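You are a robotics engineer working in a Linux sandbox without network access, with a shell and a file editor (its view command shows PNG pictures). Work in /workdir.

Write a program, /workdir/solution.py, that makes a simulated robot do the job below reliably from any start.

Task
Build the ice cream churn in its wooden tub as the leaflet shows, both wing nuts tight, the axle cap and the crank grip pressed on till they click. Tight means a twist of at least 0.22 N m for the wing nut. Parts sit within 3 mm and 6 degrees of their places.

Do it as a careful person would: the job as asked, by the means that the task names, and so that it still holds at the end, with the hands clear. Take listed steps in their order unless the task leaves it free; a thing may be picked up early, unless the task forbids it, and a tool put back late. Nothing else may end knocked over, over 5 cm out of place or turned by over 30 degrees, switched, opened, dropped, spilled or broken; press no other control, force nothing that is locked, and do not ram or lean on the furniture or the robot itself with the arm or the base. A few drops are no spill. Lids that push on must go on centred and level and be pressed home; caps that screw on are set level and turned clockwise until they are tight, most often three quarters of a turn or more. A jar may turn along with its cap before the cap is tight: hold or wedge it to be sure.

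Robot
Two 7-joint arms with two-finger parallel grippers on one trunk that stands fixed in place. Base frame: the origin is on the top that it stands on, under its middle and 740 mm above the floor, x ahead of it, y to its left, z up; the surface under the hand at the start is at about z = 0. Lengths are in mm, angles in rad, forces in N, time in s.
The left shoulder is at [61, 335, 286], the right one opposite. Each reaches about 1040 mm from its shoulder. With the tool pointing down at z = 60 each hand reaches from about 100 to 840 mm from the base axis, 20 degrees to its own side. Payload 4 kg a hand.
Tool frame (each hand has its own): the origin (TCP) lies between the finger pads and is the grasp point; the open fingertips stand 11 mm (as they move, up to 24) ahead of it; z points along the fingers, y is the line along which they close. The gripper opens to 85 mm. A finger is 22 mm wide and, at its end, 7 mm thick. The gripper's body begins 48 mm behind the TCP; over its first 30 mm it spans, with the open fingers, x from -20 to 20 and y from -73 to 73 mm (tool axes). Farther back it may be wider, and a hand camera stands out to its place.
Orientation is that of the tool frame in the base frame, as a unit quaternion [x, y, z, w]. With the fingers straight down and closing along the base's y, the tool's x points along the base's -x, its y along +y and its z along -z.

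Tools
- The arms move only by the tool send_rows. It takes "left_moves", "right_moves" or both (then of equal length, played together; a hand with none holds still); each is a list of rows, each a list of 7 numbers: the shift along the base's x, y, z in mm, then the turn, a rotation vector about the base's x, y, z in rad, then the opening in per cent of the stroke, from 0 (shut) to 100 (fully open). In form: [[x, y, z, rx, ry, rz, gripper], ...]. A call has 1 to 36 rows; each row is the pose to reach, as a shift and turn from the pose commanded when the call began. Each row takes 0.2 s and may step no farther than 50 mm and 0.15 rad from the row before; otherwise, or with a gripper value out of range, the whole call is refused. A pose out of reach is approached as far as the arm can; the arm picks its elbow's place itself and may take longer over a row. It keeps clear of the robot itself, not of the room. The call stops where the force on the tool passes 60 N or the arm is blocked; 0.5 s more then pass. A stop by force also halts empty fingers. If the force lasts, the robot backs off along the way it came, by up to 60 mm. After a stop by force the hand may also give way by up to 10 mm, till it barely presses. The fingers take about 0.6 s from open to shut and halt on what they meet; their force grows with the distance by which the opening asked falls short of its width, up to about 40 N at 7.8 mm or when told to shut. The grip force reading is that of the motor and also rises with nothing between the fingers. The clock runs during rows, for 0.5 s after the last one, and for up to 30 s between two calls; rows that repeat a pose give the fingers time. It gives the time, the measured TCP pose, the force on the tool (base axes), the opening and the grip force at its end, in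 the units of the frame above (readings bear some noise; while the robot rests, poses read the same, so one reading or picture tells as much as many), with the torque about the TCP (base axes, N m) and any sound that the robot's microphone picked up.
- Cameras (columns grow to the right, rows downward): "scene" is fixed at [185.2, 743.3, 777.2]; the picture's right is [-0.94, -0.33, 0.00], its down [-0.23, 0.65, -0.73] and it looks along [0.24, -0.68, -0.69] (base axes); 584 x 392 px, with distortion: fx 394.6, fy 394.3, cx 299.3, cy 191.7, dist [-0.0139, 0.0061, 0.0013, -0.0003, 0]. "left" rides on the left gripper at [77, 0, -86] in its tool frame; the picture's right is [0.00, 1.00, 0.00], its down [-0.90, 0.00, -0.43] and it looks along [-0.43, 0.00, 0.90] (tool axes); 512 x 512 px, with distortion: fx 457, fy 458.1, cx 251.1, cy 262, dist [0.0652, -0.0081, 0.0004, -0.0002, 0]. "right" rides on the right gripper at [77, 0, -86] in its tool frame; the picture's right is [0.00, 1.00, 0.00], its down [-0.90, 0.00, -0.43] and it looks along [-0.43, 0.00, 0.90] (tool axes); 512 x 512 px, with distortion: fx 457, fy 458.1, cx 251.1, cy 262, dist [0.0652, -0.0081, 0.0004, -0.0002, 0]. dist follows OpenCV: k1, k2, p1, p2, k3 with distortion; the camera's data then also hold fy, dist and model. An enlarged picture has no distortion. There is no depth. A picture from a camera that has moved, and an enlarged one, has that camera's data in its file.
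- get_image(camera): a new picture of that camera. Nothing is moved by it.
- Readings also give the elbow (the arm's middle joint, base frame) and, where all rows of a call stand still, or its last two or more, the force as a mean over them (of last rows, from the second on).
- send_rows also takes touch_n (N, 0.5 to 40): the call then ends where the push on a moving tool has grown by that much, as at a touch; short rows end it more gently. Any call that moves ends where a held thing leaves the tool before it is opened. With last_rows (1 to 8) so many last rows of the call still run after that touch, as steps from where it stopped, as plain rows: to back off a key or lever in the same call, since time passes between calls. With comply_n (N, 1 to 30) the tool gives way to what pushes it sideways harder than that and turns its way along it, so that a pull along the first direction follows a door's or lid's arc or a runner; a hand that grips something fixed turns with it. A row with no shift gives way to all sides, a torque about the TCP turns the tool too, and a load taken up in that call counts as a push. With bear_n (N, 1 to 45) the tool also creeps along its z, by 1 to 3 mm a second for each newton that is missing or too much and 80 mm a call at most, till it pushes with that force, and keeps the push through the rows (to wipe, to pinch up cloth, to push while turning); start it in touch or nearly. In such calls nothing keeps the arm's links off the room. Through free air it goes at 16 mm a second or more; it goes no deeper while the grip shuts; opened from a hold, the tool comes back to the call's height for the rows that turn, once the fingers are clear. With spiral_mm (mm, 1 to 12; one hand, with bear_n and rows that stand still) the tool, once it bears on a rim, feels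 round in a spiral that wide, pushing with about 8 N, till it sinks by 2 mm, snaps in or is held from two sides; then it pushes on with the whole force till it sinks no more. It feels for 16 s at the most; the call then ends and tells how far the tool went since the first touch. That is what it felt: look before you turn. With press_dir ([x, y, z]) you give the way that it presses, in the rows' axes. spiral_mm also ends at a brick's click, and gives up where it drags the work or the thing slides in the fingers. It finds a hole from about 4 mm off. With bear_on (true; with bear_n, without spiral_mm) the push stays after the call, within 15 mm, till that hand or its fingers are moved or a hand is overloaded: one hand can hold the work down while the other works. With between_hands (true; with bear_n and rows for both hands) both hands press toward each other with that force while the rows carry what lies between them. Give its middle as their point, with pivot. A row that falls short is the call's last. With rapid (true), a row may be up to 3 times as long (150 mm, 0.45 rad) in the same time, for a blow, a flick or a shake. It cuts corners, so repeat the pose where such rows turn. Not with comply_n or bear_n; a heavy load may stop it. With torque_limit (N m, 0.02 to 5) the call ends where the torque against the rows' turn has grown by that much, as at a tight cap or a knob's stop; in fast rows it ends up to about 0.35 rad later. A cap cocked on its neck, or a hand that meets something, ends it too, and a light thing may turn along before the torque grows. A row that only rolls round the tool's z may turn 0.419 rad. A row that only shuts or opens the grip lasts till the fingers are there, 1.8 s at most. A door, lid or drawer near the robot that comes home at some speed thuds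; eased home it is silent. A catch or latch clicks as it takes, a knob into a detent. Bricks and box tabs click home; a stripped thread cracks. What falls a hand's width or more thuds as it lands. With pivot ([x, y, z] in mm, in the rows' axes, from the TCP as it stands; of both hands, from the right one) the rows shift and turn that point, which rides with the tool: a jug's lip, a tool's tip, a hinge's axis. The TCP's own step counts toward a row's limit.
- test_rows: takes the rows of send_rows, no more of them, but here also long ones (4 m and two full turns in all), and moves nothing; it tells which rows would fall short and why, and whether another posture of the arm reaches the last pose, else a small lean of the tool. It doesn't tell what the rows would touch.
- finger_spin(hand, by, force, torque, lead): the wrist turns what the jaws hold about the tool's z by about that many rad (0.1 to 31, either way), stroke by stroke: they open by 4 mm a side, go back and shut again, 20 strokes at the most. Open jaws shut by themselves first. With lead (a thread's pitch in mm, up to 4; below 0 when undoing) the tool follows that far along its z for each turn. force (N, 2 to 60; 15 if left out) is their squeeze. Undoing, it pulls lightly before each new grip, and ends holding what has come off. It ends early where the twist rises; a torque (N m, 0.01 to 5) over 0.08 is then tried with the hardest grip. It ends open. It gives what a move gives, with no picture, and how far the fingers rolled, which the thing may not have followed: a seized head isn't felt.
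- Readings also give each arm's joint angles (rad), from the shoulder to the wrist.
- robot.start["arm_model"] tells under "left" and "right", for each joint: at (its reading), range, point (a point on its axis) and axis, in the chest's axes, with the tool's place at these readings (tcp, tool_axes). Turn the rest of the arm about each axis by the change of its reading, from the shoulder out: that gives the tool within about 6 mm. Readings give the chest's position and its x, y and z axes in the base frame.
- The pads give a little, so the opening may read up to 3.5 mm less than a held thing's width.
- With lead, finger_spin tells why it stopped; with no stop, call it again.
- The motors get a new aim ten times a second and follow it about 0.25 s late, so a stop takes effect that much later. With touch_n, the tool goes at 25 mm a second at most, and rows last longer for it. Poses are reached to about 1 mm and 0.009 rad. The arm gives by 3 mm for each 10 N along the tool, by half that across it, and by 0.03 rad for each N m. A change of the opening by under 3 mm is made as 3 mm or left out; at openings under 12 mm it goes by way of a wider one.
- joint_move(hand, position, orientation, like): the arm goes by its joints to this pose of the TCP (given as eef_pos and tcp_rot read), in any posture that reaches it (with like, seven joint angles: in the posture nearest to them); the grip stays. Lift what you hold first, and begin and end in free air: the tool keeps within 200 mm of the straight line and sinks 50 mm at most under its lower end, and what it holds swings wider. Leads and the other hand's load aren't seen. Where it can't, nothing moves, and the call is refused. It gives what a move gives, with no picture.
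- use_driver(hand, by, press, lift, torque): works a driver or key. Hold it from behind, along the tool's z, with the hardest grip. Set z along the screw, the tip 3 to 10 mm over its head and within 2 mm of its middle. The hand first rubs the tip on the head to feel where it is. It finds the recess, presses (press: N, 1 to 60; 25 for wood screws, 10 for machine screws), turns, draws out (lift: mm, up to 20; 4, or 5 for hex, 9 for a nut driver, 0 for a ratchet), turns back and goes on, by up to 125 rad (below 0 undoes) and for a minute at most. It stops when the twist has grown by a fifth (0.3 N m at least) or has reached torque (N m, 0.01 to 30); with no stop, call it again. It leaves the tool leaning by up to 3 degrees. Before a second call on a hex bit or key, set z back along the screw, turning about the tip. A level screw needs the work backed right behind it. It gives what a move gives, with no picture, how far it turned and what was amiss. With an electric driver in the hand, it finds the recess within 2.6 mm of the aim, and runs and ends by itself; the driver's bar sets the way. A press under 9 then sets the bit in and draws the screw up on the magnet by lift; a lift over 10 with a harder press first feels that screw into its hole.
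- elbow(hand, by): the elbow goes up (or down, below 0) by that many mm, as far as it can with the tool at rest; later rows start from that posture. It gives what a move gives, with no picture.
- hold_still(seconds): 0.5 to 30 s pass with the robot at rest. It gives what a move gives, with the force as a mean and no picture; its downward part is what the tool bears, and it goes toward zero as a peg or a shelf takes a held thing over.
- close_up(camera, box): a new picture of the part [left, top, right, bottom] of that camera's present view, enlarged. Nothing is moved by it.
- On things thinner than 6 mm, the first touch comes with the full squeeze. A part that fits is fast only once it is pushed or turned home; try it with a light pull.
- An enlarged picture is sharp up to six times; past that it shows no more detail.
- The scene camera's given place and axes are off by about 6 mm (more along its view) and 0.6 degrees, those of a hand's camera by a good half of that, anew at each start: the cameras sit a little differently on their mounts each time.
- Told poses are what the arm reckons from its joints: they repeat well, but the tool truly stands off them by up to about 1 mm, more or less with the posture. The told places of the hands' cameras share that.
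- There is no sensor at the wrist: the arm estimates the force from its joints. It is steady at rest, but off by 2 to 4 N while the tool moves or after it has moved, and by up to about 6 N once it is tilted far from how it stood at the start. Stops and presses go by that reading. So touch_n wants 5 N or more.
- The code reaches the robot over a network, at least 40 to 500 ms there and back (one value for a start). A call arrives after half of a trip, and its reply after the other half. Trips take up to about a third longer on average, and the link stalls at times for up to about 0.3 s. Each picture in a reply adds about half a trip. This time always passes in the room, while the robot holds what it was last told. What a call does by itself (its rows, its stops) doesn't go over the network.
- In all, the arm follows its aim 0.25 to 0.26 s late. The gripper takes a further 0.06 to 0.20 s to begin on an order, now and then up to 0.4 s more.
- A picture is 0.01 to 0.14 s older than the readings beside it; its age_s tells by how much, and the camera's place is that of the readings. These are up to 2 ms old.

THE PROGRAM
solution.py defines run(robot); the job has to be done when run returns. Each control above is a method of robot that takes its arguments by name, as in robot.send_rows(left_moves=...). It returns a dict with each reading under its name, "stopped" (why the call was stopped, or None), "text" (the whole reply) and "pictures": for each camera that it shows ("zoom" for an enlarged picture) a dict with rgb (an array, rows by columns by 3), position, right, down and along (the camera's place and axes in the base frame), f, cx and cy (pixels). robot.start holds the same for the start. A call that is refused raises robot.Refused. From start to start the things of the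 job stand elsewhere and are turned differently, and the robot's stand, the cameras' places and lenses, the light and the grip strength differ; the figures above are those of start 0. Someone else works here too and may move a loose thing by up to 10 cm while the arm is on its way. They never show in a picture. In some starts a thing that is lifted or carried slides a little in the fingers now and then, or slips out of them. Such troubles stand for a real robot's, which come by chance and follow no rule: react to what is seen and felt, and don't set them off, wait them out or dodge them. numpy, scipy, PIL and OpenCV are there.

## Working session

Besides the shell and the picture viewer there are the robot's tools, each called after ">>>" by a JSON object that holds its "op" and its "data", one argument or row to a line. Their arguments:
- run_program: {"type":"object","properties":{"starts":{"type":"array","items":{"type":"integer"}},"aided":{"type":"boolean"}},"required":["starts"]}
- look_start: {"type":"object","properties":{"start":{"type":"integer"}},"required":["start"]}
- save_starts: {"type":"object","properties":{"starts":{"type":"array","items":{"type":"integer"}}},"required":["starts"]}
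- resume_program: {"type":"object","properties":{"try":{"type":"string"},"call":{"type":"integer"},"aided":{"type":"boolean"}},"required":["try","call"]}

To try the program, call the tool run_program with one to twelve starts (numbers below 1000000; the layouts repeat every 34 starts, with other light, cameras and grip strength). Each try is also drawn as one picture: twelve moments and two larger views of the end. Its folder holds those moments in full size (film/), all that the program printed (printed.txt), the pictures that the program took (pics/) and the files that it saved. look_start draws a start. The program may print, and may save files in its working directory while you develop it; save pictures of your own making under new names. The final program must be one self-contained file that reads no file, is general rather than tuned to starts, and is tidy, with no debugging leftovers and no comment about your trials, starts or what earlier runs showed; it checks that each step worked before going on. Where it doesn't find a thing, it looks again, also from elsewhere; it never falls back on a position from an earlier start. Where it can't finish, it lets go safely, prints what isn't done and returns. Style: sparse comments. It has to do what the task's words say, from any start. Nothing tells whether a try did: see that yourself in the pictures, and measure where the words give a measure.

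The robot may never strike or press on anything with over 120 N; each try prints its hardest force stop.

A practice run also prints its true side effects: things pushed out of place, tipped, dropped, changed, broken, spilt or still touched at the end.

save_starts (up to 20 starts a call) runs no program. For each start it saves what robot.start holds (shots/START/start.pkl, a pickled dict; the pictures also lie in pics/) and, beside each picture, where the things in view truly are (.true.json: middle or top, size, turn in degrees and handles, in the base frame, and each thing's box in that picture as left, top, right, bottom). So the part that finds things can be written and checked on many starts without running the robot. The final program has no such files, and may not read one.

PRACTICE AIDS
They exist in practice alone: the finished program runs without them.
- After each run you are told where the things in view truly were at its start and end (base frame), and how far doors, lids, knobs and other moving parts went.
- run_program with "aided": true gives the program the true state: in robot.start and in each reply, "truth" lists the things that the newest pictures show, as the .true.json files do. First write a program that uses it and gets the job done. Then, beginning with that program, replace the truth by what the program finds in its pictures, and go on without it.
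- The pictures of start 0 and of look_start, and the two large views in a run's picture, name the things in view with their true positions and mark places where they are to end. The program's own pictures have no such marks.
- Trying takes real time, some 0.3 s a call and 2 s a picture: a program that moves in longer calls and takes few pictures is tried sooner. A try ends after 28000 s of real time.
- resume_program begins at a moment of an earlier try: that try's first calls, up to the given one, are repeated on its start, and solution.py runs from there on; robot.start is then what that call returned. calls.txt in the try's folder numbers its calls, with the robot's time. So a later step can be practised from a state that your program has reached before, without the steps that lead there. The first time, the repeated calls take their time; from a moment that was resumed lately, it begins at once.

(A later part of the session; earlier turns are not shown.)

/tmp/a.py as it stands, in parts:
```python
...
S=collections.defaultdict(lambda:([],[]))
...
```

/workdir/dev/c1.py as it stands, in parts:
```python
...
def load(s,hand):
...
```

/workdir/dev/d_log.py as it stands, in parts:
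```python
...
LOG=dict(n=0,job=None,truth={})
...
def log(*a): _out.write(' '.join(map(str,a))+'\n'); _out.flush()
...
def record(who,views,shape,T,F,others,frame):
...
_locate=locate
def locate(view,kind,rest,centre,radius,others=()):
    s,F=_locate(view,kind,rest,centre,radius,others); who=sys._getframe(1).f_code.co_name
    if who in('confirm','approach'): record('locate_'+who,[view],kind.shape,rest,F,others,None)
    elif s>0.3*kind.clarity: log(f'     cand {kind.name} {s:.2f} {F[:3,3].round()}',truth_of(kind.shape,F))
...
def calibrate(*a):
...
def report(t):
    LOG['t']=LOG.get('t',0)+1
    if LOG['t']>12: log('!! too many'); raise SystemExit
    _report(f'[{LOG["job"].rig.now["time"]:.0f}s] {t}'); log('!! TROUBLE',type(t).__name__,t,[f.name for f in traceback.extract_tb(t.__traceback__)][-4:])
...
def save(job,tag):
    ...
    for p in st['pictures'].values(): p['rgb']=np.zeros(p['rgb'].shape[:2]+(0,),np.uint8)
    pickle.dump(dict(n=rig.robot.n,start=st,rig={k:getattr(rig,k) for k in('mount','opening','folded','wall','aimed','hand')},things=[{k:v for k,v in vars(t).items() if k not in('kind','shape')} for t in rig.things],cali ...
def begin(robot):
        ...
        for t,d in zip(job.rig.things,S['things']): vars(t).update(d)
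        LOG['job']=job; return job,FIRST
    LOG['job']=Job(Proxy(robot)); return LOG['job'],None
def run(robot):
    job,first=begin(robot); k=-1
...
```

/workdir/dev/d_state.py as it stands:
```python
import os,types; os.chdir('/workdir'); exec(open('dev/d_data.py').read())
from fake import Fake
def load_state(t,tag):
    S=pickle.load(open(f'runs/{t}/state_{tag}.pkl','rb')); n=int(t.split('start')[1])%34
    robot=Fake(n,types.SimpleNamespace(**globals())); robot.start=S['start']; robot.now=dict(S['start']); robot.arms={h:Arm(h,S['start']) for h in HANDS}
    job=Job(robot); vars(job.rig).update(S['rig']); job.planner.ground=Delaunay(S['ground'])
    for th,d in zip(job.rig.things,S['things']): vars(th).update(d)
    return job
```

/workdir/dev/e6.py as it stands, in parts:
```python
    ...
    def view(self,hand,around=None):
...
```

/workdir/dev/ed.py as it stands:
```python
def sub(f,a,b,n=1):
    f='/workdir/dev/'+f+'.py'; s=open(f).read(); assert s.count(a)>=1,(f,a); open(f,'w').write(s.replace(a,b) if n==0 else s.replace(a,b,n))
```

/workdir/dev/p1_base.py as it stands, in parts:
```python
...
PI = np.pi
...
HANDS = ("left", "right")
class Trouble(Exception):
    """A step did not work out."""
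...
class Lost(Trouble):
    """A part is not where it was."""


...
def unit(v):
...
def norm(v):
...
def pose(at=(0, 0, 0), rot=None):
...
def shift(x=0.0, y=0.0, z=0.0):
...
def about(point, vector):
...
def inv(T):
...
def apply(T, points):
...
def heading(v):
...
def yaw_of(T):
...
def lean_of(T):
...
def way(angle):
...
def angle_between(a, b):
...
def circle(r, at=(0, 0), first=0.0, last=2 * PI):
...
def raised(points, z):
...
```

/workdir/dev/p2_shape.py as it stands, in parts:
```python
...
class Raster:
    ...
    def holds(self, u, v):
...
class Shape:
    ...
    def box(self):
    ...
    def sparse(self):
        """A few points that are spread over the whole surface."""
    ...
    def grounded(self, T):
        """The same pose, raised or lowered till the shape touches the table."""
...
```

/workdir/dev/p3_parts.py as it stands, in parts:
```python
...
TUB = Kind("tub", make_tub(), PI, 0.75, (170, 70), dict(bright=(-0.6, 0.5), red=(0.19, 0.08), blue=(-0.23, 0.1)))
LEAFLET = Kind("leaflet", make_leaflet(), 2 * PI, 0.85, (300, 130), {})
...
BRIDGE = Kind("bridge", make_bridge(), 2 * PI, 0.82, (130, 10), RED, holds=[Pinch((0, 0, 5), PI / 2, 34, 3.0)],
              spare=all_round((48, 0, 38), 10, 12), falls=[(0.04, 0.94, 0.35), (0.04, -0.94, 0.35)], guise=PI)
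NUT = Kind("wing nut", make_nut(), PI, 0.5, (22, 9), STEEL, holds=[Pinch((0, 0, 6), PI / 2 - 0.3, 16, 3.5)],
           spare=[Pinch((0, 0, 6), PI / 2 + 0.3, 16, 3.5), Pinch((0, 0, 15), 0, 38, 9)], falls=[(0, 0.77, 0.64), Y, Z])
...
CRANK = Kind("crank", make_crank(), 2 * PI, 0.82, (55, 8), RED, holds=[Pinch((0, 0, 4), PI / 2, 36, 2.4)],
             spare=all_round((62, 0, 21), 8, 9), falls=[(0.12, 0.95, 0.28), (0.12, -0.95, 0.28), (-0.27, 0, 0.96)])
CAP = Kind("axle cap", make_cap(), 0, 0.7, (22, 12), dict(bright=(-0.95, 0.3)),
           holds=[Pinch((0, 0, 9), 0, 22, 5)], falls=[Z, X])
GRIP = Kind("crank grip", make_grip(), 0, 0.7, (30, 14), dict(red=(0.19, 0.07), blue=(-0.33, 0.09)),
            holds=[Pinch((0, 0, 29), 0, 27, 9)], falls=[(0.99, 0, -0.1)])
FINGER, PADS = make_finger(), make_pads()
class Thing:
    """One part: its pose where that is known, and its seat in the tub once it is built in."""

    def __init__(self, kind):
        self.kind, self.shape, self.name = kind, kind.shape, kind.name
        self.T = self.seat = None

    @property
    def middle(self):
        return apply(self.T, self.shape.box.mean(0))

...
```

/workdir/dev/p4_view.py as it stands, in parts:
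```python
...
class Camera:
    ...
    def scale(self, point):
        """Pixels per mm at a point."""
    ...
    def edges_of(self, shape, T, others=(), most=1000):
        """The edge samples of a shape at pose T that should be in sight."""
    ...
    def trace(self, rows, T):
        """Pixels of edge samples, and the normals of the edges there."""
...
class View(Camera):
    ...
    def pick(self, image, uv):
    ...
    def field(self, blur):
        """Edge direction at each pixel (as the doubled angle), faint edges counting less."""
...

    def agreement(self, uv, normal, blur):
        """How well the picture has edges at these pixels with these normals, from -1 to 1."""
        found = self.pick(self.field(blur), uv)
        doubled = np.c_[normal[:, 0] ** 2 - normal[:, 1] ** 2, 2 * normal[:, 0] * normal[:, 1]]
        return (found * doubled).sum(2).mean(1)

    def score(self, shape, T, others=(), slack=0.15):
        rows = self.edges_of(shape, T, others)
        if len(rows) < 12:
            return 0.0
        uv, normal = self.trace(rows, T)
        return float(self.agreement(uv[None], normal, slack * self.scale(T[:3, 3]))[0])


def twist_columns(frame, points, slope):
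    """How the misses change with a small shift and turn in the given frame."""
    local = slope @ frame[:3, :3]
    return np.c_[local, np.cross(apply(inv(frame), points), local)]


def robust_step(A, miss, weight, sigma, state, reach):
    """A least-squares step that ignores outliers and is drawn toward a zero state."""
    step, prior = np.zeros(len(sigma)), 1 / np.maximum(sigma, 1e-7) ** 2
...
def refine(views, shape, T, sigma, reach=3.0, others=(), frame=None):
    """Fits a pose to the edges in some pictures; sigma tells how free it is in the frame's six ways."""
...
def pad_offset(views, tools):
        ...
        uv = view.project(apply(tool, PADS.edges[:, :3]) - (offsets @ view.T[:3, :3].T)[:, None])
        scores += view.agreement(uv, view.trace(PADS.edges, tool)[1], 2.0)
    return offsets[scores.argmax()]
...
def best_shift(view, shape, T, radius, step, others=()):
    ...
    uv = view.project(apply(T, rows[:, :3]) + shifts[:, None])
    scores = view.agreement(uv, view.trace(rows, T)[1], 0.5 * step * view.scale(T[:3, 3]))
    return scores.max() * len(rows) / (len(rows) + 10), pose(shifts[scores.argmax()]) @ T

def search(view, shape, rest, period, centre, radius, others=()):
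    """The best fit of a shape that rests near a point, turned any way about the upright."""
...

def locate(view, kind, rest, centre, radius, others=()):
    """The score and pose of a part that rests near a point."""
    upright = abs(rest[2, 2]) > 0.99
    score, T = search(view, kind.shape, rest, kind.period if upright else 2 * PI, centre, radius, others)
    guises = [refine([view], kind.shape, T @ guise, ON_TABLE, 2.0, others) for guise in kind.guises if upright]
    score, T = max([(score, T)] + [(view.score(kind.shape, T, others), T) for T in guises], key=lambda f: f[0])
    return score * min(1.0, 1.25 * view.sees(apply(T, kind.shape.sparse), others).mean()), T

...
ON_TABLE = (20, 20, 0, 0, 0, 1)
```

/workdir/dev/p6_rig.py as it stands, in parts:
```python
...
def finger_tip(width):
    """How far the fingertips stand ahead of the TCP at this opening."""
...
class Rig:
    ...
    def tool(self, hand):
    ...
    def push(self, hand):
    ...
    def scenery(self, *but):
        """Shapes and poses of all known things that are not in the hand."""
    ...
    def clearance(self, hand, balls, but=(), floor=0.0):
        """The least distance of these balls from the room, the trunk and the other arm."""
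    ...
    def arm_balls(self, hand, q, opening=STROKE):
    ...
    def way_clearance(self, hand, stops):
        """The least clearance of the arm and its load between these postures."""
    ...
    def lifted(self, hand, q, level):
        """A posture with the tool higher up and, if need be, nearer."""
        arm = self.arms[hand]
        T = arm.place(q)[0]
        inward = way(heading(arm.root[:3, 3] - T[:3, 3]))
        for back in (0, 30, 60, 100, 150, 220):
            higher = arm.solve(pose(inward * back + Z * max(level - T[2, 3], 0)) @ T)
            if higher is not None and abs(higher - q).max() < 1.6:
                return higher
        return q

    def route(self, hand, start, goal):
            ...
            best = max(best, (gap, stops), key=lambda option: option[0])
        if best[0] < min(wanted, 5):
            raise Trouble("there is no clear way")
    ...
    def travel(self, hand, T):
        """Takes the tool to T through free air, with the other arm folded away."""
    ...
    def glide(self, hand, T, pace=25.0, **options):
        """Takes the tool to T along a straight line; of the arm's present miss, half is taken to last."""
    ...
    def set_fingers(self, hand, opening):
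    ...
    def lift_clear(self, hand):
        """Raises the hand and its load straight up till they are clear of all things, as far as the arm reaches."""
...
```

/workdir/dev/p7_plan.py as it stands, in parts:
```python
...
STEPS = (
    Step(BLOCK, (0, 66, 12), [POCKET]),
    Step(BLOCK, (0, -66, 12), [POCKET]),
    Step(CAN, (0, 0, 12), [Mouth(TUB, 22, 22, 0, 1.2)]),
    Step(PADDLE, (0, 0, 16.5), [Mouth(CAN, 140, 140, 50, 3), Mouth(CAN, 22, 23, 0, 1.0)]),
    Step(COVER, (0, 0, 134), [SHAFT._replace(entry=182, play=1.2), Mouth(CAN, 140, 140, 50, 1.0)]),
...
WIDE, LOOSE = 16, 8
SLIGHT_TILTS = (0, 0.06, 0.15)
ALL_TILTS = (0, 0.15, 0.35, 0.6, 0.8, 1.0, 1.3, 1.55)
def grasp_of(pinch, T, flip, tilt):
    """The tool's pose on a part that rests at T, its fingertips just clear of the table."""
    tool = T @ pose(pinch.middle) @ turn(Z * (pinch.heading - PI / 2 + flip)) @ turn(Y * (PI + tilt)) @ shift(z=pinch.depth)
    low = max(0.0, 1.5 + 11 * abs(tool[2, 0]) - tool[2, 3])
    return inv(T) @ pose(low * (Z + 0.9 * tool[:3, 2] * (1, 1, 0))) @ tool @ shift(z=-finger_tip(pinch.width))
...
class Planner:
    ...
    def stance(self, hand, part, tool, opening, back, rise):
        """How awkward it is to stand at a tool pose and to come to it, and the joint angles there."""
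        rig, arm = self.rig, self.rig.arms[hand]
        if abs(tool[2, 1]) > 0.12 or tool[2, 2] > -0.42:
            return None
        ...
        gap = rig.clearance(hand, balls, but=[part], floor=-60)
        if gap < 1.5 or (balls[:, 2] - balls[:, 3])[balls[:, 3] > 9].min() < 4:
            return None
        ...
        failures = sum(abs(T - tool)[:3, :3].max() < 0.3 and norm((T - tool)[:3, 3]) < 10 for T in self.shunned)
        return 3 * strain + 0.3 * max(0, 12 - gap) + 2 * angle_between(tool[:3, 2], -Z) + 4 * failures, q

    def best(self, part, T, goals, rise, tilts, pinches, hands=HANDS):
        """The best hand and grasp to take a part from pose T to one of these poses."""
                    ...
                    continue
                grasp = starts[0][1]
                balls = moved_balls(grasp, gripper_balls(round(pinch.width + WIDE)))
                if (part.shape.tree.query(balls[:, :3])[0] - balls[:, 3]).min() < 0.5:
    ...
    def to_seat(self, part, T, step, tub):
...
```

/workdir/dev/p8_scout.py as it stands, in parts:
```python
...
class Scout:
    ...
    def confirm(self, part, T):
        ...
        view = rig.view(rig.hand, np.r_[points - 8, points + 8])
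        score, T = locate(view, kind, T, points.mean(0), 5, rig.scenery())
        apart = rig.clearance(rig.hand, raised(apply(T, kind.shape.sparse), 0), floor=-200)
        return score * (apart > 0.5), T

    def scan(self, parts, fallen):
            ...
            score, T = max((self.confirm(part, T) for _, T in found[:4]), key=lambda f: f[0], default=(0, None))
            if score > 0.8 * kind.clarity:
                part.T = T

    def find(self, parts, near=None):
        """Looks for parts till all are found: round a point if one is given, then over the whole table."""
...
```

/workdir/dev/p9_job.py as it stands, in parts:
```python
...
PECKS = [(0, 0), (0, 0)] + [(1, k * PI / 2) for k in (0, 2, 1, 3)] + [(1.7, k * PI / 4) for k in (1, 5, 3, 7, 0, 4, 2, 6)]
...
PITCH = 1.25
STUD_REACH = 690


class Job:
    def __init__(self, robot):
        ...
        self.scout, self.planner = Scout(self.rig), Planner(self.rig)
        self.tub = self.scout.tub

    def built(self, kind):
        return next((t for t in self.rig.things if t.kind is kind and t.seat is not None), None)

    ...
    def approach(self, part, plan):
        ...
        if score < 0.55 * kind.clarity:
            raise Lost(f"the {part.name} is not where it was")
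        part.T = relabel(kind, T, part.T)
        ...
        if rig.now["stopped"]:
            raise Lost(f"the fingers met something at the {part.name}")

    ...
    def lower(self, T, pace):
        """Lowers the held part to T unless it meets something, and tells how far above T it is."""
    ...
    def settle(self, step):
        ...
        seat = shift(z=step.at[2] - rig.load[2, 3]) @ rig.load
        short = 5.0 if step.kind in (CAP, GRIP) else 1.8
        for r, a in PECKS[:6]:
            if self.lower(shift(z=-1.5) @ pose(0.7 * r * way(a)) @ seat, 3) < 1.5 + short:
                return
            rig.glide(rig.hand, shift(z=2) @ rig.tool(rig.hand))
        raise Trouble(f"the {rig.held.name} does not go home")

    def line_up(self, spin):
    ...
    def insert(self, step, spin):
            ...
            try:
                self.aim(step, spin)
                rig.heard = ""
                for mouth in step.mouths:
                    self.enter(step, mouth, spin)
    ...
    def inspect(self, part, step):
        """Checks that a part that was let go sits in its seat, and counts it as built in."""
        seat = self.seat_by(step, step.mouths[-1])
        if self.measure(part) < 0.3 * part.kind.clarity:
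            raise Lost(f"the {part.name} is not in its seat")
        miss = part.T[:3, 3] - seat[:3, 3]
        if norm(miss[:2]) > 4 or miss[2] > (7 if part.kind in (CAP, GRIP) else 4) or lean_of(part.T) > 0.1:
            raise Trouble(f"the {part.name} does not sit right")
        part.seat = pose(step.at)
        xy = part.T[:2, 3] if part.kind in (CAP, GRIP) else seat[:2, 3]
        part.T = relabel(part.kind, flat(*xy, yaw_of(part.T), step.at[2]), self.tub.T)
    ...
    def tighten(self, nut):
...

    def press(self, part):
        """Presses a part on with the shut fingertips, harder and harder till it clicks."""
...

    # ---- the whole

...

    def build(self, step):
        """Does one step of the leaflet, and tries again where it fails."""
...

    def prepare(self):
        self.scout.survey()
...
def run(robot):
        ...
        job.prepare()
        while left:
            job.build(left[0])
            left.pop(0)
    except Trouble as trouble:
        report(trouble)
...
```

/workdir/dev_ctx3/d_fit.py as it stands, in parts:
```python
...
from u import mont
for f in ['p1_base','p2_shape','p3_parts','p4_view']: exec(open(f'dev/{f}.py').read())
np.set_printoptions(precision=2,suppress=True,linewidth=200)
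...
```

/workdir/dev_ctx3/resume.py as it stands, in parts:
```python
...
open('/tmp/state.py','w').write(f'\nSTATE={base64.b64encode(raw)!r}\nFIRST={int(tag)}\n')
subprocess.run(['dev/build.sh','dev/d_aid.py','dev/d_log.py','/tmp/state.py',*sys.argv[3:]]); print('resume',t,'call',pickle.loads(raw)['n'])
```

View /tmp/m.png

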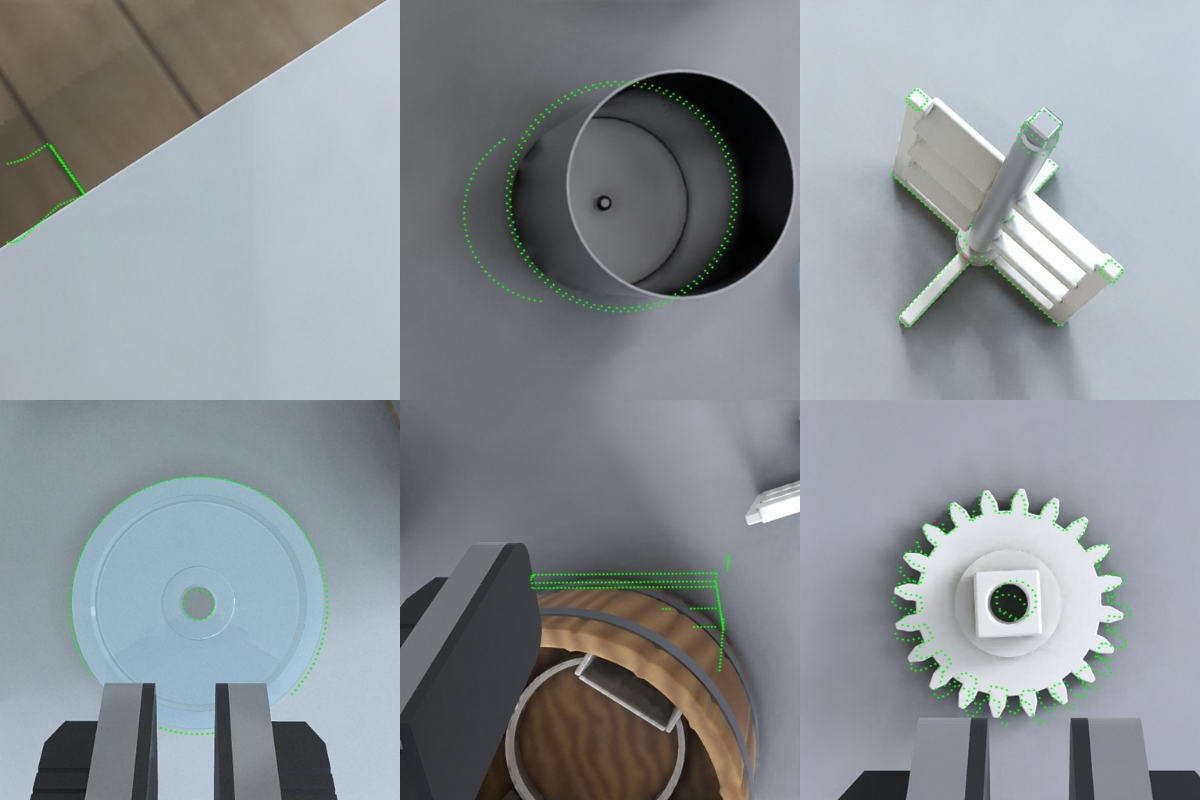

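```bash
cd /workdir; mkdir -p old; cp -r dev old/dev_ctx5; cd dev; python3 - <<'E'
from ed import sub
# ---- view: strict score
sub('p4_view','''    def agreement(self, uv, normal, blur):
        """How well the picture has edges at these pixels with these normals, from -1 to 1."""
        found = self.pick(self.field(blur), uv)
        doubled = np.c_[normal[:, 0] ** 2 - normal[:, 1] ** 2, 2 * normal[:, 0] * normal[:, 1]]
        return (found * doubled).sum(2).mean(1)

    def score(self, shape, T, others=(), slack=0.15):
        rows = self.edges_of(shape, T, others)
        if len(rows) < 12:
            return 0.0
        uv, normal = self.trace(rows, T)
        return float(self.agreement(uv[None], normal, slack * self.scale(T[:3, 3]))[0])
''','''    def agreement(self, uv, normal, blur):
        """How well the picture has an edge at each of these pixels with these normals, from -1 to 1."""
        return (self.pick(self.field(blur), uv) * doubled(normal)).sum(2)

    def score(self, shape, T, others=(), slack=0.15, strict=False):
        """How well a shape's edges show; if strict, its worst side or direction counts for half."""
        rows = self.edges_of(shape, T, others)
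        if len(rows) < 12:
            return 0.0
        uv, normal = self.trace(rows, T)
        agrees = self.agreement(uv[None], normal, slack * self.scale(T[:3, 3]))[0]
        if not strict:
            return float(agrees.mean())
        ways, slant = circle(1)[:48:6].T, doubled(normal)
        rarity = 1 / ((np.maximum(slant @ slant.T, 0) ** 2).mean(1) + 0.05)
        groups = np.c_[((uv - uv.mean(0)) @ ways > 0) * rarity[:, None], np.maximum(slant @ ways, 0) + 0.02]
        return float(agrees.mean() + (agrees @ groups / (groups.sum(0) + 1e-9)).min()) / 2


def doubled(normal):
    return np.c_[normal[:, 0] ** 2 - normal[:, 1] ** 2, 2 * normal[:, 0] * normal[:, 1]]
''')
sub('p4_view','view.trace(PADS.edges, tool)[1], 2.0)','view.trace(PADS.edges, tool)[1], 2.0).mean(1)')
sub('p4_view','0.5 * step * view.scale(T[:3, 3]))\n','0.5 * step * view.scale(T[:3, 3])).mean(1)\n')
sub('p4_view','''def locate(view, kind, rest, centre, radius, others=()):''','''def locate(view, kind, rest, centre, radius, others=(), strict=False):''')
sub('p4_view','''    score, T = search(view, kind.shape, rest, kind.period if upright else 2 * PI, centre, radius, others)
    guises = [refine([view], kind.shape, T @ guise, ON_TABLE, 2.0, others) for guise in kind.guises if upright]
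    score, T = max([(score, T)] + [(view.score(kind.shape, T, others), T) for T in guises], key=lambda f: f[0])
''','''    T = search(view, kind.shape, rest, kind.period if upright else 2 * PI, centre, radius, others)[1]
    guises = [refine([view], kind.shape, T @ guise, ON_TABLE, 2.0, others) for guise in kind.guises if upright]
    score, T = max(((view.score(kind.shape, T, others, strict=strict), T) for T in [T, *guises]), key=lambda f: f[0])
''')
sub('p8_scout','''points.mean(0), 5, rig.scenery())
        apart = rig.clearance(rig.hand, raised(apply(T, kind.shape.sparse), 0), floor=-200)
        return score * (apart > 0.5), T''','''points.mean(0), 5, rig.scenery(), strict=True)
        points = apply(T, kind.shape.sparse)
        apart = rig.clearance(rig.hand, raised(points, 0), floor=-200)
        doubt = sum(norm(points.mean(0) - place) < 15 for place in part.mirages)
        return (score - 0.1 * doubt) * (apart > 0.5), T''')
sub('p8_scout','if score > 0.8 * kind.clarity:\n                part.T = T','if score > 0.78 * kind.clarity:\n                part.T = T')
sub('p3_parts','''        self.T = self.seat = None
''','''        self.T = self.seat = None
        self.mirages = []
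''')
sub('p3_parts','return apply(self.T, self.shape.box.mean(0))','return apply(self.T, self.shape.sparse.mean(0))')
sub('p3_parts','"""One part: its pose where that is known, and its seat in the tub once it is built in."""','"""One part: its pose where that is known, its seat in the tub once it is built in, and where it was seen in error."""')
# ---- route
sub('p6_rig','''        """A posture with the tool higher up and, if need be, nearer."""
        arm = self.arms[hand]
        T = arm.place(q)[0]
        inward = way(heading(arm.root[:3, 3] - T[:3, 3]))
        for back in (0, 30, 60, 100, 150, 220):
            higher = arm.solve(pose(inward * back + Z * max(level - T[2, 3], 0)) @ T)
            if higher is not None and abs(higher - q).max() < 1.6:
                return higher
        return q
''','''        """A posture with the tool higher up: straight up if it can be, else drawn in or raised by the shoulder."""
        arm = self.arms[hand]
        T = arm.place(q)[0]
        inward, rise = (arm.root - T)[:3, 3] * (1, 1, 0), level - T[2, 3]
        swung = np.clip(q - arm.signs * (0, min(rise / norm(inward), 0.6), 0, 0, 0, 0, 0), arm.low, arm.high)
        for back in (0, 30, 60, 100, 150, 220):
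            higher = arm.solve(pose(unit(inward) * back + Z * rise) @ T)
            if higher is not None and abs(higher - q).max() < 1.6:
                return max((higher, swung), key=lambda p: self.way_clearance(hand, [q, p])) if back else higher
        return swung
''')
sub('p6_rig','if best[0] < min(wanted, 5):','if best[0] < min(wanted, 2):')
# ---- side tilt
sub('p7_plan','low = max(0.0, 1.5 + 11 * abs(tool[2, 0]) - tool[2, 3])','low = max(0.0, 1.5 + 11 * abs(tool[2, 0]) + (pinch.width + WIDE + 14) / 2 * abs(tool[2, 1]) - tool[2, 3])')
sub('p7_plan','if abs(tool[2, 1]) > 0.12 or','if abs(tool[2, 1]) > 0.36 or')
sub('p7_plan','(balls[:, 2] - balls[:, 3])[balls[:, 3] > 9].min() < 4:','(balls[:, 2] - balls[:, 3] - 4 * (balls[:, 3] > 9)).min() < 0:')
sub('p7_plan','2 * angle_between(tool[:3, 2], -Z) + 4 * failures, q','2 * angle_between(tool[:3, 2], -Z) + 12 * abs(tool[2, 1]) + 4 * failures, q')
sub('p7_plan','''                grasp = starts[0][1]
''','''                first, (start, grasp, (_, p)) = min(((start[2][0], start) for start in starts), key=lambda s: s[0]) if 0 else (0, starts[0])
''')
E
sed -n '/def best/,/def spots/p' p7_plan.py
```

```text
    def best(self, part, T, goals, rise, tilts, pinches, hands=HANDS):
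        """The best hand and grasp to take a part from pose T to one of these poses."""
        plans = []
        for tilt in tilts if goals else ():
            for hand, (rank, pinch), flip, side in itertools.product(hands, enumerate(pinches), (0, PI), {tilt, -tilt}):
                starts = [(T @ S, grasp_of(pinch, T @ S, flip, side)) for S in part.kind.turns]
                starts = [(S, grasp, self.stance(hand, part, S @ grasp, pinch.width + WIDE, 45, 30)) for S, grasp in starts]
                starts = [start for start in starts if start[2]]
                if not starts:
                    continue
                first, (start, grasp, (_, p)) = min(((start[2][0], start) for start in starts), key=lambda s: s[0]) if 0 else (0, starts[0])
                balls = moved_balls(grasp, gripper_balls(round(pinch.width + WIDE)))
                if (part.shape.tree.query(balls[:, :3])[0] - balls[:, 3]).min() < 0.5:
                    continue
                ends = [(G, self.stance(hand, part, G @ grasp, pinch.width + LOOSE, 24, rise)) for G in goals]
                ends = [end for end in ends if end[1]]
                for (start, _, (first, p)), (goal, (second, q)) in itertools.product(starts, ends):
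                    cost = first + second + 0.3 * min(rank, 2) + 0.3 * abs(p - q).max() + 1.5 * (hand != self.rig.hand)
                    plans.append(Plan(cost, hand, pinch.width, grasp, start, [goal, *goals]))
            if plans:
                return min(plans, key=lambda plan: plan.cost)
        return None

    def spots(self, part):
```

```bash
cd /workdir/dev; python3 - <<'E'
from ed import sub
sub('p7_plan','''                first, (start, grasp, (_, p)) = min(((start[2][0], start) for start in starts), key=lambda s: s[0]) if 0 else (0, starts[0])
''','''                grasp = min(starts, key=lambda start: start[2][0])[1]
                starts = [start for start in starts if abs(start[1] - grasp).max() < 0.5]
''')
# ---- job: tolerances, listening, re-press, crank line-up
sub('p9_job','''        self.tub = self.scout.tub

''','''        self.tub = self.scout.tub
        self.fast = set()

''')
sub('p9_job','''        short = 5.0 if step.kind in (CAP, GRIP) else 1.8
        for r, a in PECKS[:6]:
            if self.lower(shift(z=-1.5) @ pose(0.7 * r * way(a)) @ seat, 3) < 1.5 + short:
                return
            rig.glide(rig.hand, shift(z=2) @ rig.tool(rig.hand))
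        raise Trouble(f"the {rig.held.name} does not go home")
''','''        short = 5.0 if step.kind in PUSH_FITS else 2.5
        for k, (r, a) in enumerate(PECKS[:6]):
            if k:
                rig.glide(rig.hand, shift(z=2) @ rig.tool(rig.hand))
            if self.lower(shift(z=-1.5) @ pose(0.7 * r * way(a)) @ seat, 3) < 1.5 + short:
                return
        if rig.load[2, 3] > step.at[2] + short + 3:
            raise Trouble(f"the {rig.held.name} does not go home")
''')
sub('p9_job','''                self.aim(step, spin)
                rig.heard = ""
''','''                self.aim(step, spin)
                self.listen()
''')
sub('p9_job','miss[2] > (7 if part.kind in (CAP, GRIP) else 4)','miss[2] > (9 if part.kind in PUSH_FITS else 4)')
sub('p9_job','xy = part.T[:2, 3] if part.kind in (CAP, GRIP) else seat[:2, 3]','xy = part.T[:2, 3] if part.kind in PUSH_FITS else seat[:2, 3]')
sub('p9_job','''        seat = self.seat_by(step, step.mouths[-1])
        if self.measure''','''        seat, part.seat = self.seat_by(step, step.mouths[-1]), None
        if self.measure''')
sub('p9_job','STUD_REACH = 690\n','STUD_REACH = 690\nPUSH_FITS = (CAP, GRIP)\n')
s=open('p9_job.py').read()
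a=s.index('    def press(self, part):'); b=s.index('    # ---- the whole')
s=s[:a]+'''    def listen(self, part=None):
        """Notes the click of a part, or that the cap has come off, and tells whether the part is fast."""
        heard, self.rig.heard = self.rig.heard, ""
        if "pop" in heard:
            self.fast.discard(self.built(CAP))
        if part and ("snap" in heard or "click" in heard):
            self.fast.add(part)
        return part in self.fast

    def hover(self, part):
        """Takes open fingers to just over a part that is built in, and gives the tool's pose for holding it."""
        plan = self.planner.best(part, part.T, [part.T], 30, SLIGHT_TILTS, part.kind.holds)
        if plan is None:
            raise Trouble(f"the {part.name} is out of reach")
        self.scout.calibrate(plan.hand)
        self.rig.set_fingers(plan.hand, plan.width + WIDE)
        part.T = plan.start
        self.rig.travel(plan.hand, part.T @ plan.grasp @ shift(z=-30))
        return plan.grasp

    def press(self, part):
        """Presses a part on with the shut fingertips, harder and harder till it clicks."""
        rig, hand = self.rig, self.rig.hand
        if self.listen(part):
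            return
        top = apply(part.T, Z * part.shape.box[1, 2])
        tool = pose(top, rig.tool(hand)[:3, :3]) @ shift(z=-finger_tip(0))
        rig.glide(hand, shift(z=14) @ tool)
        rig.set_fingers(hand, 0)
        idle = rig.push(hand)
        rig.glide(hand, shift(z=-3) @ tool, pace=2, touch_n=7)
        depth = 0.0
        while not self.listen(part) and rig.push(hand) - idle < 49 and depth < 30:
            rig.rows(hand, [(0, 0, -1, 0, 0, 0), (0, 0, -2, 0, 0, 0)])
            depth += 2
        rig.rows(hand, np.linspace(0, (0, 0, depth + 12, 0, 0, 0), 6)[1:])
        if not self.listen(part):
            raise Trouble(f"the {part.name} did not click")

    def set_crank(self):
        """Swings the crank back by its grip if it has turned from where the leaflet has it."""
        rig, bridge, crank, grip = self.rig, self.built(BRIDGE), self.built(CRANK), self.built(GRIP)
        for _ in range(3):
            grasp = self.hover(grip)
            view = rig.view(rig.hand)
            for part in (bridge, crank):
                part.T = refine([view], part.shape, part.T, (3, 3, 1, 0.02, 0.02, 0.1), 4.0, rig.scenery(part))
            swing_back = about(crank.T[:3, 3], Z * yaw_of(inv(crank.T) @ bridge.T))
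            self.measure(grip)
            if abs(yaw_of(swing_back)) > 0.025:
                rig.glide(rig.hand, grip.T @ grasp, pace=5, touch_n=12)
                rig.set_fingers(rig.hand, 0)
                rig.glide(rig.hand, swing_back @ rig.tool(rig.hand), pace=1, touch_n=12)
                crank.T, grip.T = swing_back @ crank.T, swing_back @ grip.T
            self.recover()
            if abs(yaw_of(swing_back)) <= 0.025:
                return

'''+s[b:]
a=s.index('    def build(self, step):'); b=s.index('    def prepare(self):')
s=s[:a]+'''    def choose(self, step):
        """The part for a step: the one that sits in its seat, or else the handiest of its kind."""
        parts = [part for part in self.scout.parts if part.kind is step.kind]
        seated = [part for part in parts if part.seat is not None and tuple(part.seat[:3, 3]) == step.at]
        loose = [part for part in parts if part.seat is None]
        return seated[0] if seated else min(loose, key=lambda p: self.planner.to_seat(p, p.T, step, self.tub.T) is None)

    def build(self, step):
        """Does one step of the leaflet, and tries again where it fails."""
        part, trouble, last_seen = self.choose(step), None, None
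        for _ in range(12):
            try:
                if trouble:
                    self.recover()
                    trouble = None
                if part.T is None:
                    self.scout.find([part], last_seen)
                if part.seat is None:
                    self.advance(part, step)
                elif part.kind in PUSH_FITS:
                    self.hover(part)
                    self.inspect(part, step)
                if part.seat is not None:
                    if part.kind is NUT:
                        self.tighten(part)
                    elif part.kind in PUSH_FITS:
                        self.press(part)
                    return self.rig.lift_clear(self.rig.hand)
            except Trouble as error:
                report(trouble := error)
                if isinstance(error, Lost):
                    last_seen, part.T = part.middle, None
                if isinstance(error, Missed):
                    part.mirages.append(last_seen)
        raise Trouble(f"the {part.name} could not be built in")

    def complete(self, steps):
        """Works through a list of steps. Pressing the grip on can lever the cap off, which then needs pressing again."""
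        while steps:
            self.build(steps[0])
            if steps.pop(0).kind is GRIP and self.built(CAP) not in self.fast:
                steps.append(STEPS[-2])
        self.set_crank()

'''+s[b:]
s=s.replace('''        while left:
            job.build(left[0])
            left.pop(0)
''','''        job.complete(left)
''')
s=s.replace('raise Lost(f"the {part.name} is not where it was")','raise Missed(f"the {part.name} is not where it was")').replace('raise Lost(f"the fingers','raise Missed(f"the fingers')
open('p9_job.py','w').write(s)
sub('p1_base','''    """A part is not where it was."""
''','''    """A part has to be found again."""


class Missed(Lost):
    """A part is not where it seemed to be."""
''')
s=open('d_log.py').read()
a=s.index('def run(robot):')
s=s[:a]+'''_build=Job.build
def build(self,step):
    k=STEPS.index(step); k=k if k>LOG.get('k',-1) else LOG['k']+1; LOG['k']=k
    save(self,k); log('==',k,step.kind.name); _build(self,step)
Job.build=build
def run(robot):
    job,first=begin(robot); left=list(STEPS[(first or 0):globals().get('LAST',14)])
    try:
        if first is None: job.prepare()
        job.complete(left)
        print('done'); log('== 20 done')
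    except Trouble as t: report(t); print('gave up at',left and left[0].kind.name)
    except Exception: print(traceback.format_exc()[-900:]); log(traceback.format_exc())
    job.stand_back(); log('cpu',time.process_time())
'''
s=s.replace('''def locate(view,kind,rest,centre,radius,others=()):
    s,F=_locate(view,kind,rest,centre,radius,others)''','''def locate(view,kind,rest,centre,radius,others=(),strict=False):
    s,F=_locate(view,kind,rest,centre,radius,others,strict)''').replace("record('locate_'+who,[view],kind.shape,rest,F,others,None)","record('locate_'+who,[view],kind.shape,rest,F,others,None); log(f'       rel={s/kind.clarity:.2f}')")
s=s.replace("calibrated=job.scout.calibrated,","calibrated=job.scout.calibrated,fast=[rig.things.index(p) for p in job.fast],").replace("        LOG['job']=job; return job,FIRST","        job.fast={job.rig.things[i] for i in S.get('fast',[])}; LOG['job']=job; return job,FIRST")
s=s.replace("if LOG['t']>12","if LOG['t']>16")
open('d_log.py','w').write(s)
E
cd ..; dev/build.sh; (python3 dev/t4.py 9 16 0 3 6 12 17 32 > /tmp/t4a.txt 2>&1 &); python3 /tmp/a.py >/dev/null 2>&1; sleep 100; cat /tmp/t4a.txt
```

```text
1917 solution.py
9 13 s FAIL crank grip [ 198. -364.]
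16 4 s nut:l w38 20/20 | gear:r w18 34/34 | grip:r w27 41/46
0 2 s grip:l w27 51/34
3 2 s 
6 3 s grip:l w27 40/46
12 3 s nut:l w38 20/20 | grip:l w27 30/57
17 4 s draw 708 room 36 | bridge:l w10 46/46 | gear:r w64 46/46 | crank:r w8 34/34 | grip:r w27 30/57
32 3 s nut:r w38 9/9 | nut:l w38 9/9 | grip:r w27 38/46
```

```bash
cd /workdir; cat > /tmp/a.py <<'E'
exec(open('/workdir/dev/d_state.py').read())
M=types.SimpleNamespace(**globals()); robot=Fake(9,M); job=Job(robot); rig=job.rig
for t in robot.start['truth']:
    k,T=truth_pose(t)
    if k is GRIP: T=GRIP.shape.grounded(T); print(t)
    if k in(GRIP,TUB,LEAFLET): th=[x for x in rig.things if x.kind is k and x.T is None][0]; th.T=T
rig.wall=job.tub.T@shift(0,500,0); part=job.scout.parts[-1]; print(show(job.tub.T),part.T[:3,2],part.middle)
for hand in HANDS:
  for tilt in (0,.15,-.15,.35,-.35,.6,-.6,.8,-.8,1,-1,1.3,-1.3,1.55,-1.55,1.9,-1.9,2.2,-2.2,2.5,-2.5):
    for flip in (0,PI):
      out=[]
      for S in GRIP.turns:
        tool=part.T@S@grasp_of(GRIP.holds[0],part.T@S,flip,tilt)
        if abs(tool[2,1])>0.6 or tool[2,2]>-0.42: continue
        q=rig.arms[hand].solve(tool)
        if q is None: out.append('ik'); continue
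        out.append(f'{tool[2,1]:.1f}:{rig.clearance(hand,rig.arm_balls(hand,q,43),[part],-60):.0f}{"*" if job.planner.stance(hand,part,tool,43,45,30) else ""}')
      if any(o!='ik' for o in out): print(hand,tilt,flip>0,out)
E
python3 /tmp/a.py
```

```text
{'name': 'wooden crank grip', 'centre': [182.0, -376.0, 12.0], 'size': [27.0, 27.0, 40.0], 'yaw': 36.0, 'tilt': 84, 'foot_top_z': [-3.0, 28.0], 'box': [379, 212, 393, 227]}
[ 345. -100.    0.    0.    0.  -90.] [-0.8  -0.58  0.1 ] [ 181.56 -375.74   12.6 ]
left 1 False ['ik', 'ik', 'ik', 'ik', '-0.5:-91']
left 1 True ['ik', 'ik', 'ik', 'ik', '-0.5:-91']
left -1 False ['ik', 'ik', 'ik', 'ik', '0.5:-91']
left -1 True ['ik', 'ik', 'ik', 'ik', '0.5:-91']
left 1.3 False ['ik', 'ik', 'ik', '-0.3:-82', '-0.5:-99']
left 1.3 True ['ik', 'ik', 'ik', '-0.3:-82', '-0.5:-99']
left -1.3 False ['ik', 'ik', 'ik', '0.3:-82', '0.5:-99']
left -1.3 True ['ik', 'ik', 'ik', '0.3:-82', '0.5:-99']
left 1.55 False ['ik', 'ik', '-0.0:1', '-0.3:-36', '-0.5:-57']
left 1.55 True ['ik', 'ik', '0.0:1', '-0.3:-36', '-0.5:-57']
left -1.55 False ['ik', 'ik', '-0.0:1', '0.3:-36', '0.5:-56']
left -1.55 True ['ik', 'ik', '-0.0:1', '0.3:-36', '0.5:-56']
left 1.9 False ['ik', 'ik', '-0.0:34*', '-0.3:3*', '-0.5:-20']
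left 1.9 True ['ik', 'ik', '0.0:34*', '-0.3:3*', '-0.5:-20']
left -1.9 False ['ik', 'ik', '-0.0:36*', '0.3:22*', '0.5:8']
left -1.9 True ['ik', 'ik', '-0.0:36*', '0.3:22*', '0.5:8']
left 2.2 False ['ik', '0.3:38*', '-0.0:24*', '-0.3:21', 'ik']
left 2.2 True ['ik', '0.3:38*', '0.0:24*', '-0.3:21', 'ik']
left -2.2 False ['ik', '-0.3:38*', '-0.0:24*', '0.3:21', '0.5:24']
left -2.2 True ['ik', '-0.3:38*', '-0.0:24*', '0.3:21', '0.5:24']
left 2.5 False ['ik', '0.3:3', '-0.0:-22', '-0.3:-49', 'ik']
left 2.5 True ['ik', '0.3:3', '0.0:-22', '-0.3:-49', 'ik']
left -2.5 False ['ik', '-0.3:3', '-0.0:-22', '0.3:-48', '0.5:-17']
left -2.5 True ['ik', '-0.3:3', '-0.0:-22', '0.3:-48', '0.5:-17']
right 0.35 False ['0.3:-5', '-0.0:-13', 'ik']
right 0.35 True ['0.3:-5', '0.0:-13', 'ik']
right -0.35 False ['ik', '-0.0:-13', 'ik']
right -0.35 True ['ik', '-0.0:-13', 'ik']
right 1.55 False ['0.5:38', 'ik', 'ik', 'ik', 'ik']
right 1.55 True ['0.5:38', 'ik', 'ik', 'ik', 'ik']
right -1.55 False ['-0.5:38', 'ik', 'ik', 'ik', 'ik']
right -1.55 True ['-0.5:38', 'ik', 'ik', 'ik', 'ik']
right 1.9 False ['0.5:36', 'ik', 'ik', 'ik', 'ik']
right 1.9 True ['0.5:36', 'ik', 'ik', 'ik', 'ik']
right -1.9 False ['-0.5:36', 'ik', 'ik', 'ik', 'ik']
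right -1.9 True ['-0.5:36', 'ik', 'ik', 'ik', 'ik']
right 2.2 False ['0.5:35', '0.3:38*', 'ik', '-0.3:21', 'ik']
right 2.2 True ['0.5:35', '0.3:38*', 'ik', '-0.3:21', 'ik']
right -2.2 False ['-0.5:36', '-0.3:38*', '-0.0:24*', '0.3:21', 'ik']
right -2.2 True ['-0.5:36', '-0.3:38*', '-0.0:24*', '0.3:21', 'ik']
right 2.5 False ['0.5:31', '0.3:7', 'ik', '-0.3:-48', '-0.5:-17']
right 2.5 True ['0.5:31', '0.3:7', 'ik', '-0.3:-48', '-0.5:-17']
right -2.5 False ['-0.5:31', '-0.3:7', '-0.0:-22', '0.3:-48', '0.5:-17']
right -2.5 True ['-0.5:31', '-0.3:7', '-0.0:-22', '0.3:-48', '0.5:-17']
```

```bash
cd /workdir/dev; python3 - <<'E'
from ed import sub
sub('p7_plan','ALL_TILTS = (0, 0.15, 0.35, 0.6, 0.8, 1.0, 1.3, 1.55)','ALL_TILTS = (0, 0.15, 0.35, 0.6, 0.8, 1.0, 1.3, 1.55, 1.9, 2.2, 2.5, 2.8, 3.1)')
sub('p7_plan','''        for spot, poses in zip(spots, standing):
''','''        tilts.sort(key=lambda tilt: abs(tilt - lean_of(part.T)))
        for spot, poses in zip(spots, standing):
''')
sub('p7_plan','30, ALL_TILTS[::-1], kind','30, tilts, kind')
E
cd ..; (python3 dev/t4.py $(seq 0 2 33) > /tmp/t4a.txt 2>&1 &); python3 dev/t4.py $(seq 1 2 33); sleep 10; cat /tmp/t4a.txt; dev/build.sh dev/d_aid.py dev/d_log.py
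```

```text
1 4 s nut:l w16 9/9 | grip:l w27 38/46
3 2 s 
5 4 s can:r w4 20/20 | cover:l w28 46/46 | nut:r w16 0/0 | grip:r w27 38/46
7 7 s crank:l w8 9/9 | grip:l w27 16/6 | grip:l w27 37/46
9 8 s grip:l w27 25/25 | grip:r w27 38/46
11 4 s nut:r w16 9/9 | bush:r w25 20/20 | gear:r w40 20/20
13 2 s grip:r w27 38/46
15 4 s grip:r w27 38/46
17 4 s draw 708 room 36 | bridge:l w10 46/46 | gear:r w64 46/46 | crank:r w8 34/34 | grip:r w27 30/57
19 5 s bridge:l w10 9/9 | nut:r w38 34/34 | gear:l w18 20/20 | grip:r w27 38/46
21 4 s nut:l w38 0/0 | gear:r w18 34/34 | grip:r w27 38/46
23 5 s nut:l w38 9/9 | grip:l w27 40/46
25 5 s nut:l w16 0/0 | bush:r w25 9/9 | grip:l w27 38/46
27 3 s grip:r w27 40/46
29 3 s gear:l w64 9/9 | grip:r w27 38/46
31 8 s nut:l w16 9/9 | gear:r w40 20/20 | grip:r w27 5/5 | grip:r w27 38/46
33 4 s block:r w22 20/20 | cover:r w28 34/34 | nut:l w16 20/20 | grip:l w27 38/46
0 2 s grip:l w27 51/34
2 3 s grip:r w27 40/46
4 6 s bush:l w25 20/20 | cap:r w22 20/20 | grip:r w27 38/46
6 3 s grip:l w27 40/46
8 5 s block:r w22 46/46 | cover:r w28 20/20 | bush:l w25 9/9 | grip:r w27 38/46
10 2 s nut:l w38 9/9 | grip:r w27 40/46
12 3 s nut:l w38 20/20 | grip:l w27 30/57
14 3 s grip:r w27 38/46
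16 3 s nut:l w38 20/20 | gear:r w18 34/34 | grip:r w27 41/46
18 6 s paddle:r w10 9/9 | bridge:l w10 34/34 | nut:r w16 0/0 | gear:r w40 20/20 | gear:r w64 46/46 | grip:l w27 38/46
20 5 s can:r w4 20/20 | cover:l w28 46/46 | bush:l w25 20/20 | gear:l w40 20/20 | grip:r w27 38/46
22 4 s nut:r w16 9/9 | cap:l w22 20/20 | grip:l w27 38/46
24 10 s nut:l w16 20/20 | crank:r w8 20/20 | grip:r w27 5/5 | grip:r w27 38/46
26 3 s nut:l w16 0/0 | grip:r w27 38/46
28 3 s grip:r w27 38/46
30 3 s grip:l w27 40/46
32 3 s nut:r w38 9/9 | nut:l w38 9/9 | grip:r w27 38/46
2050 solution.py
```

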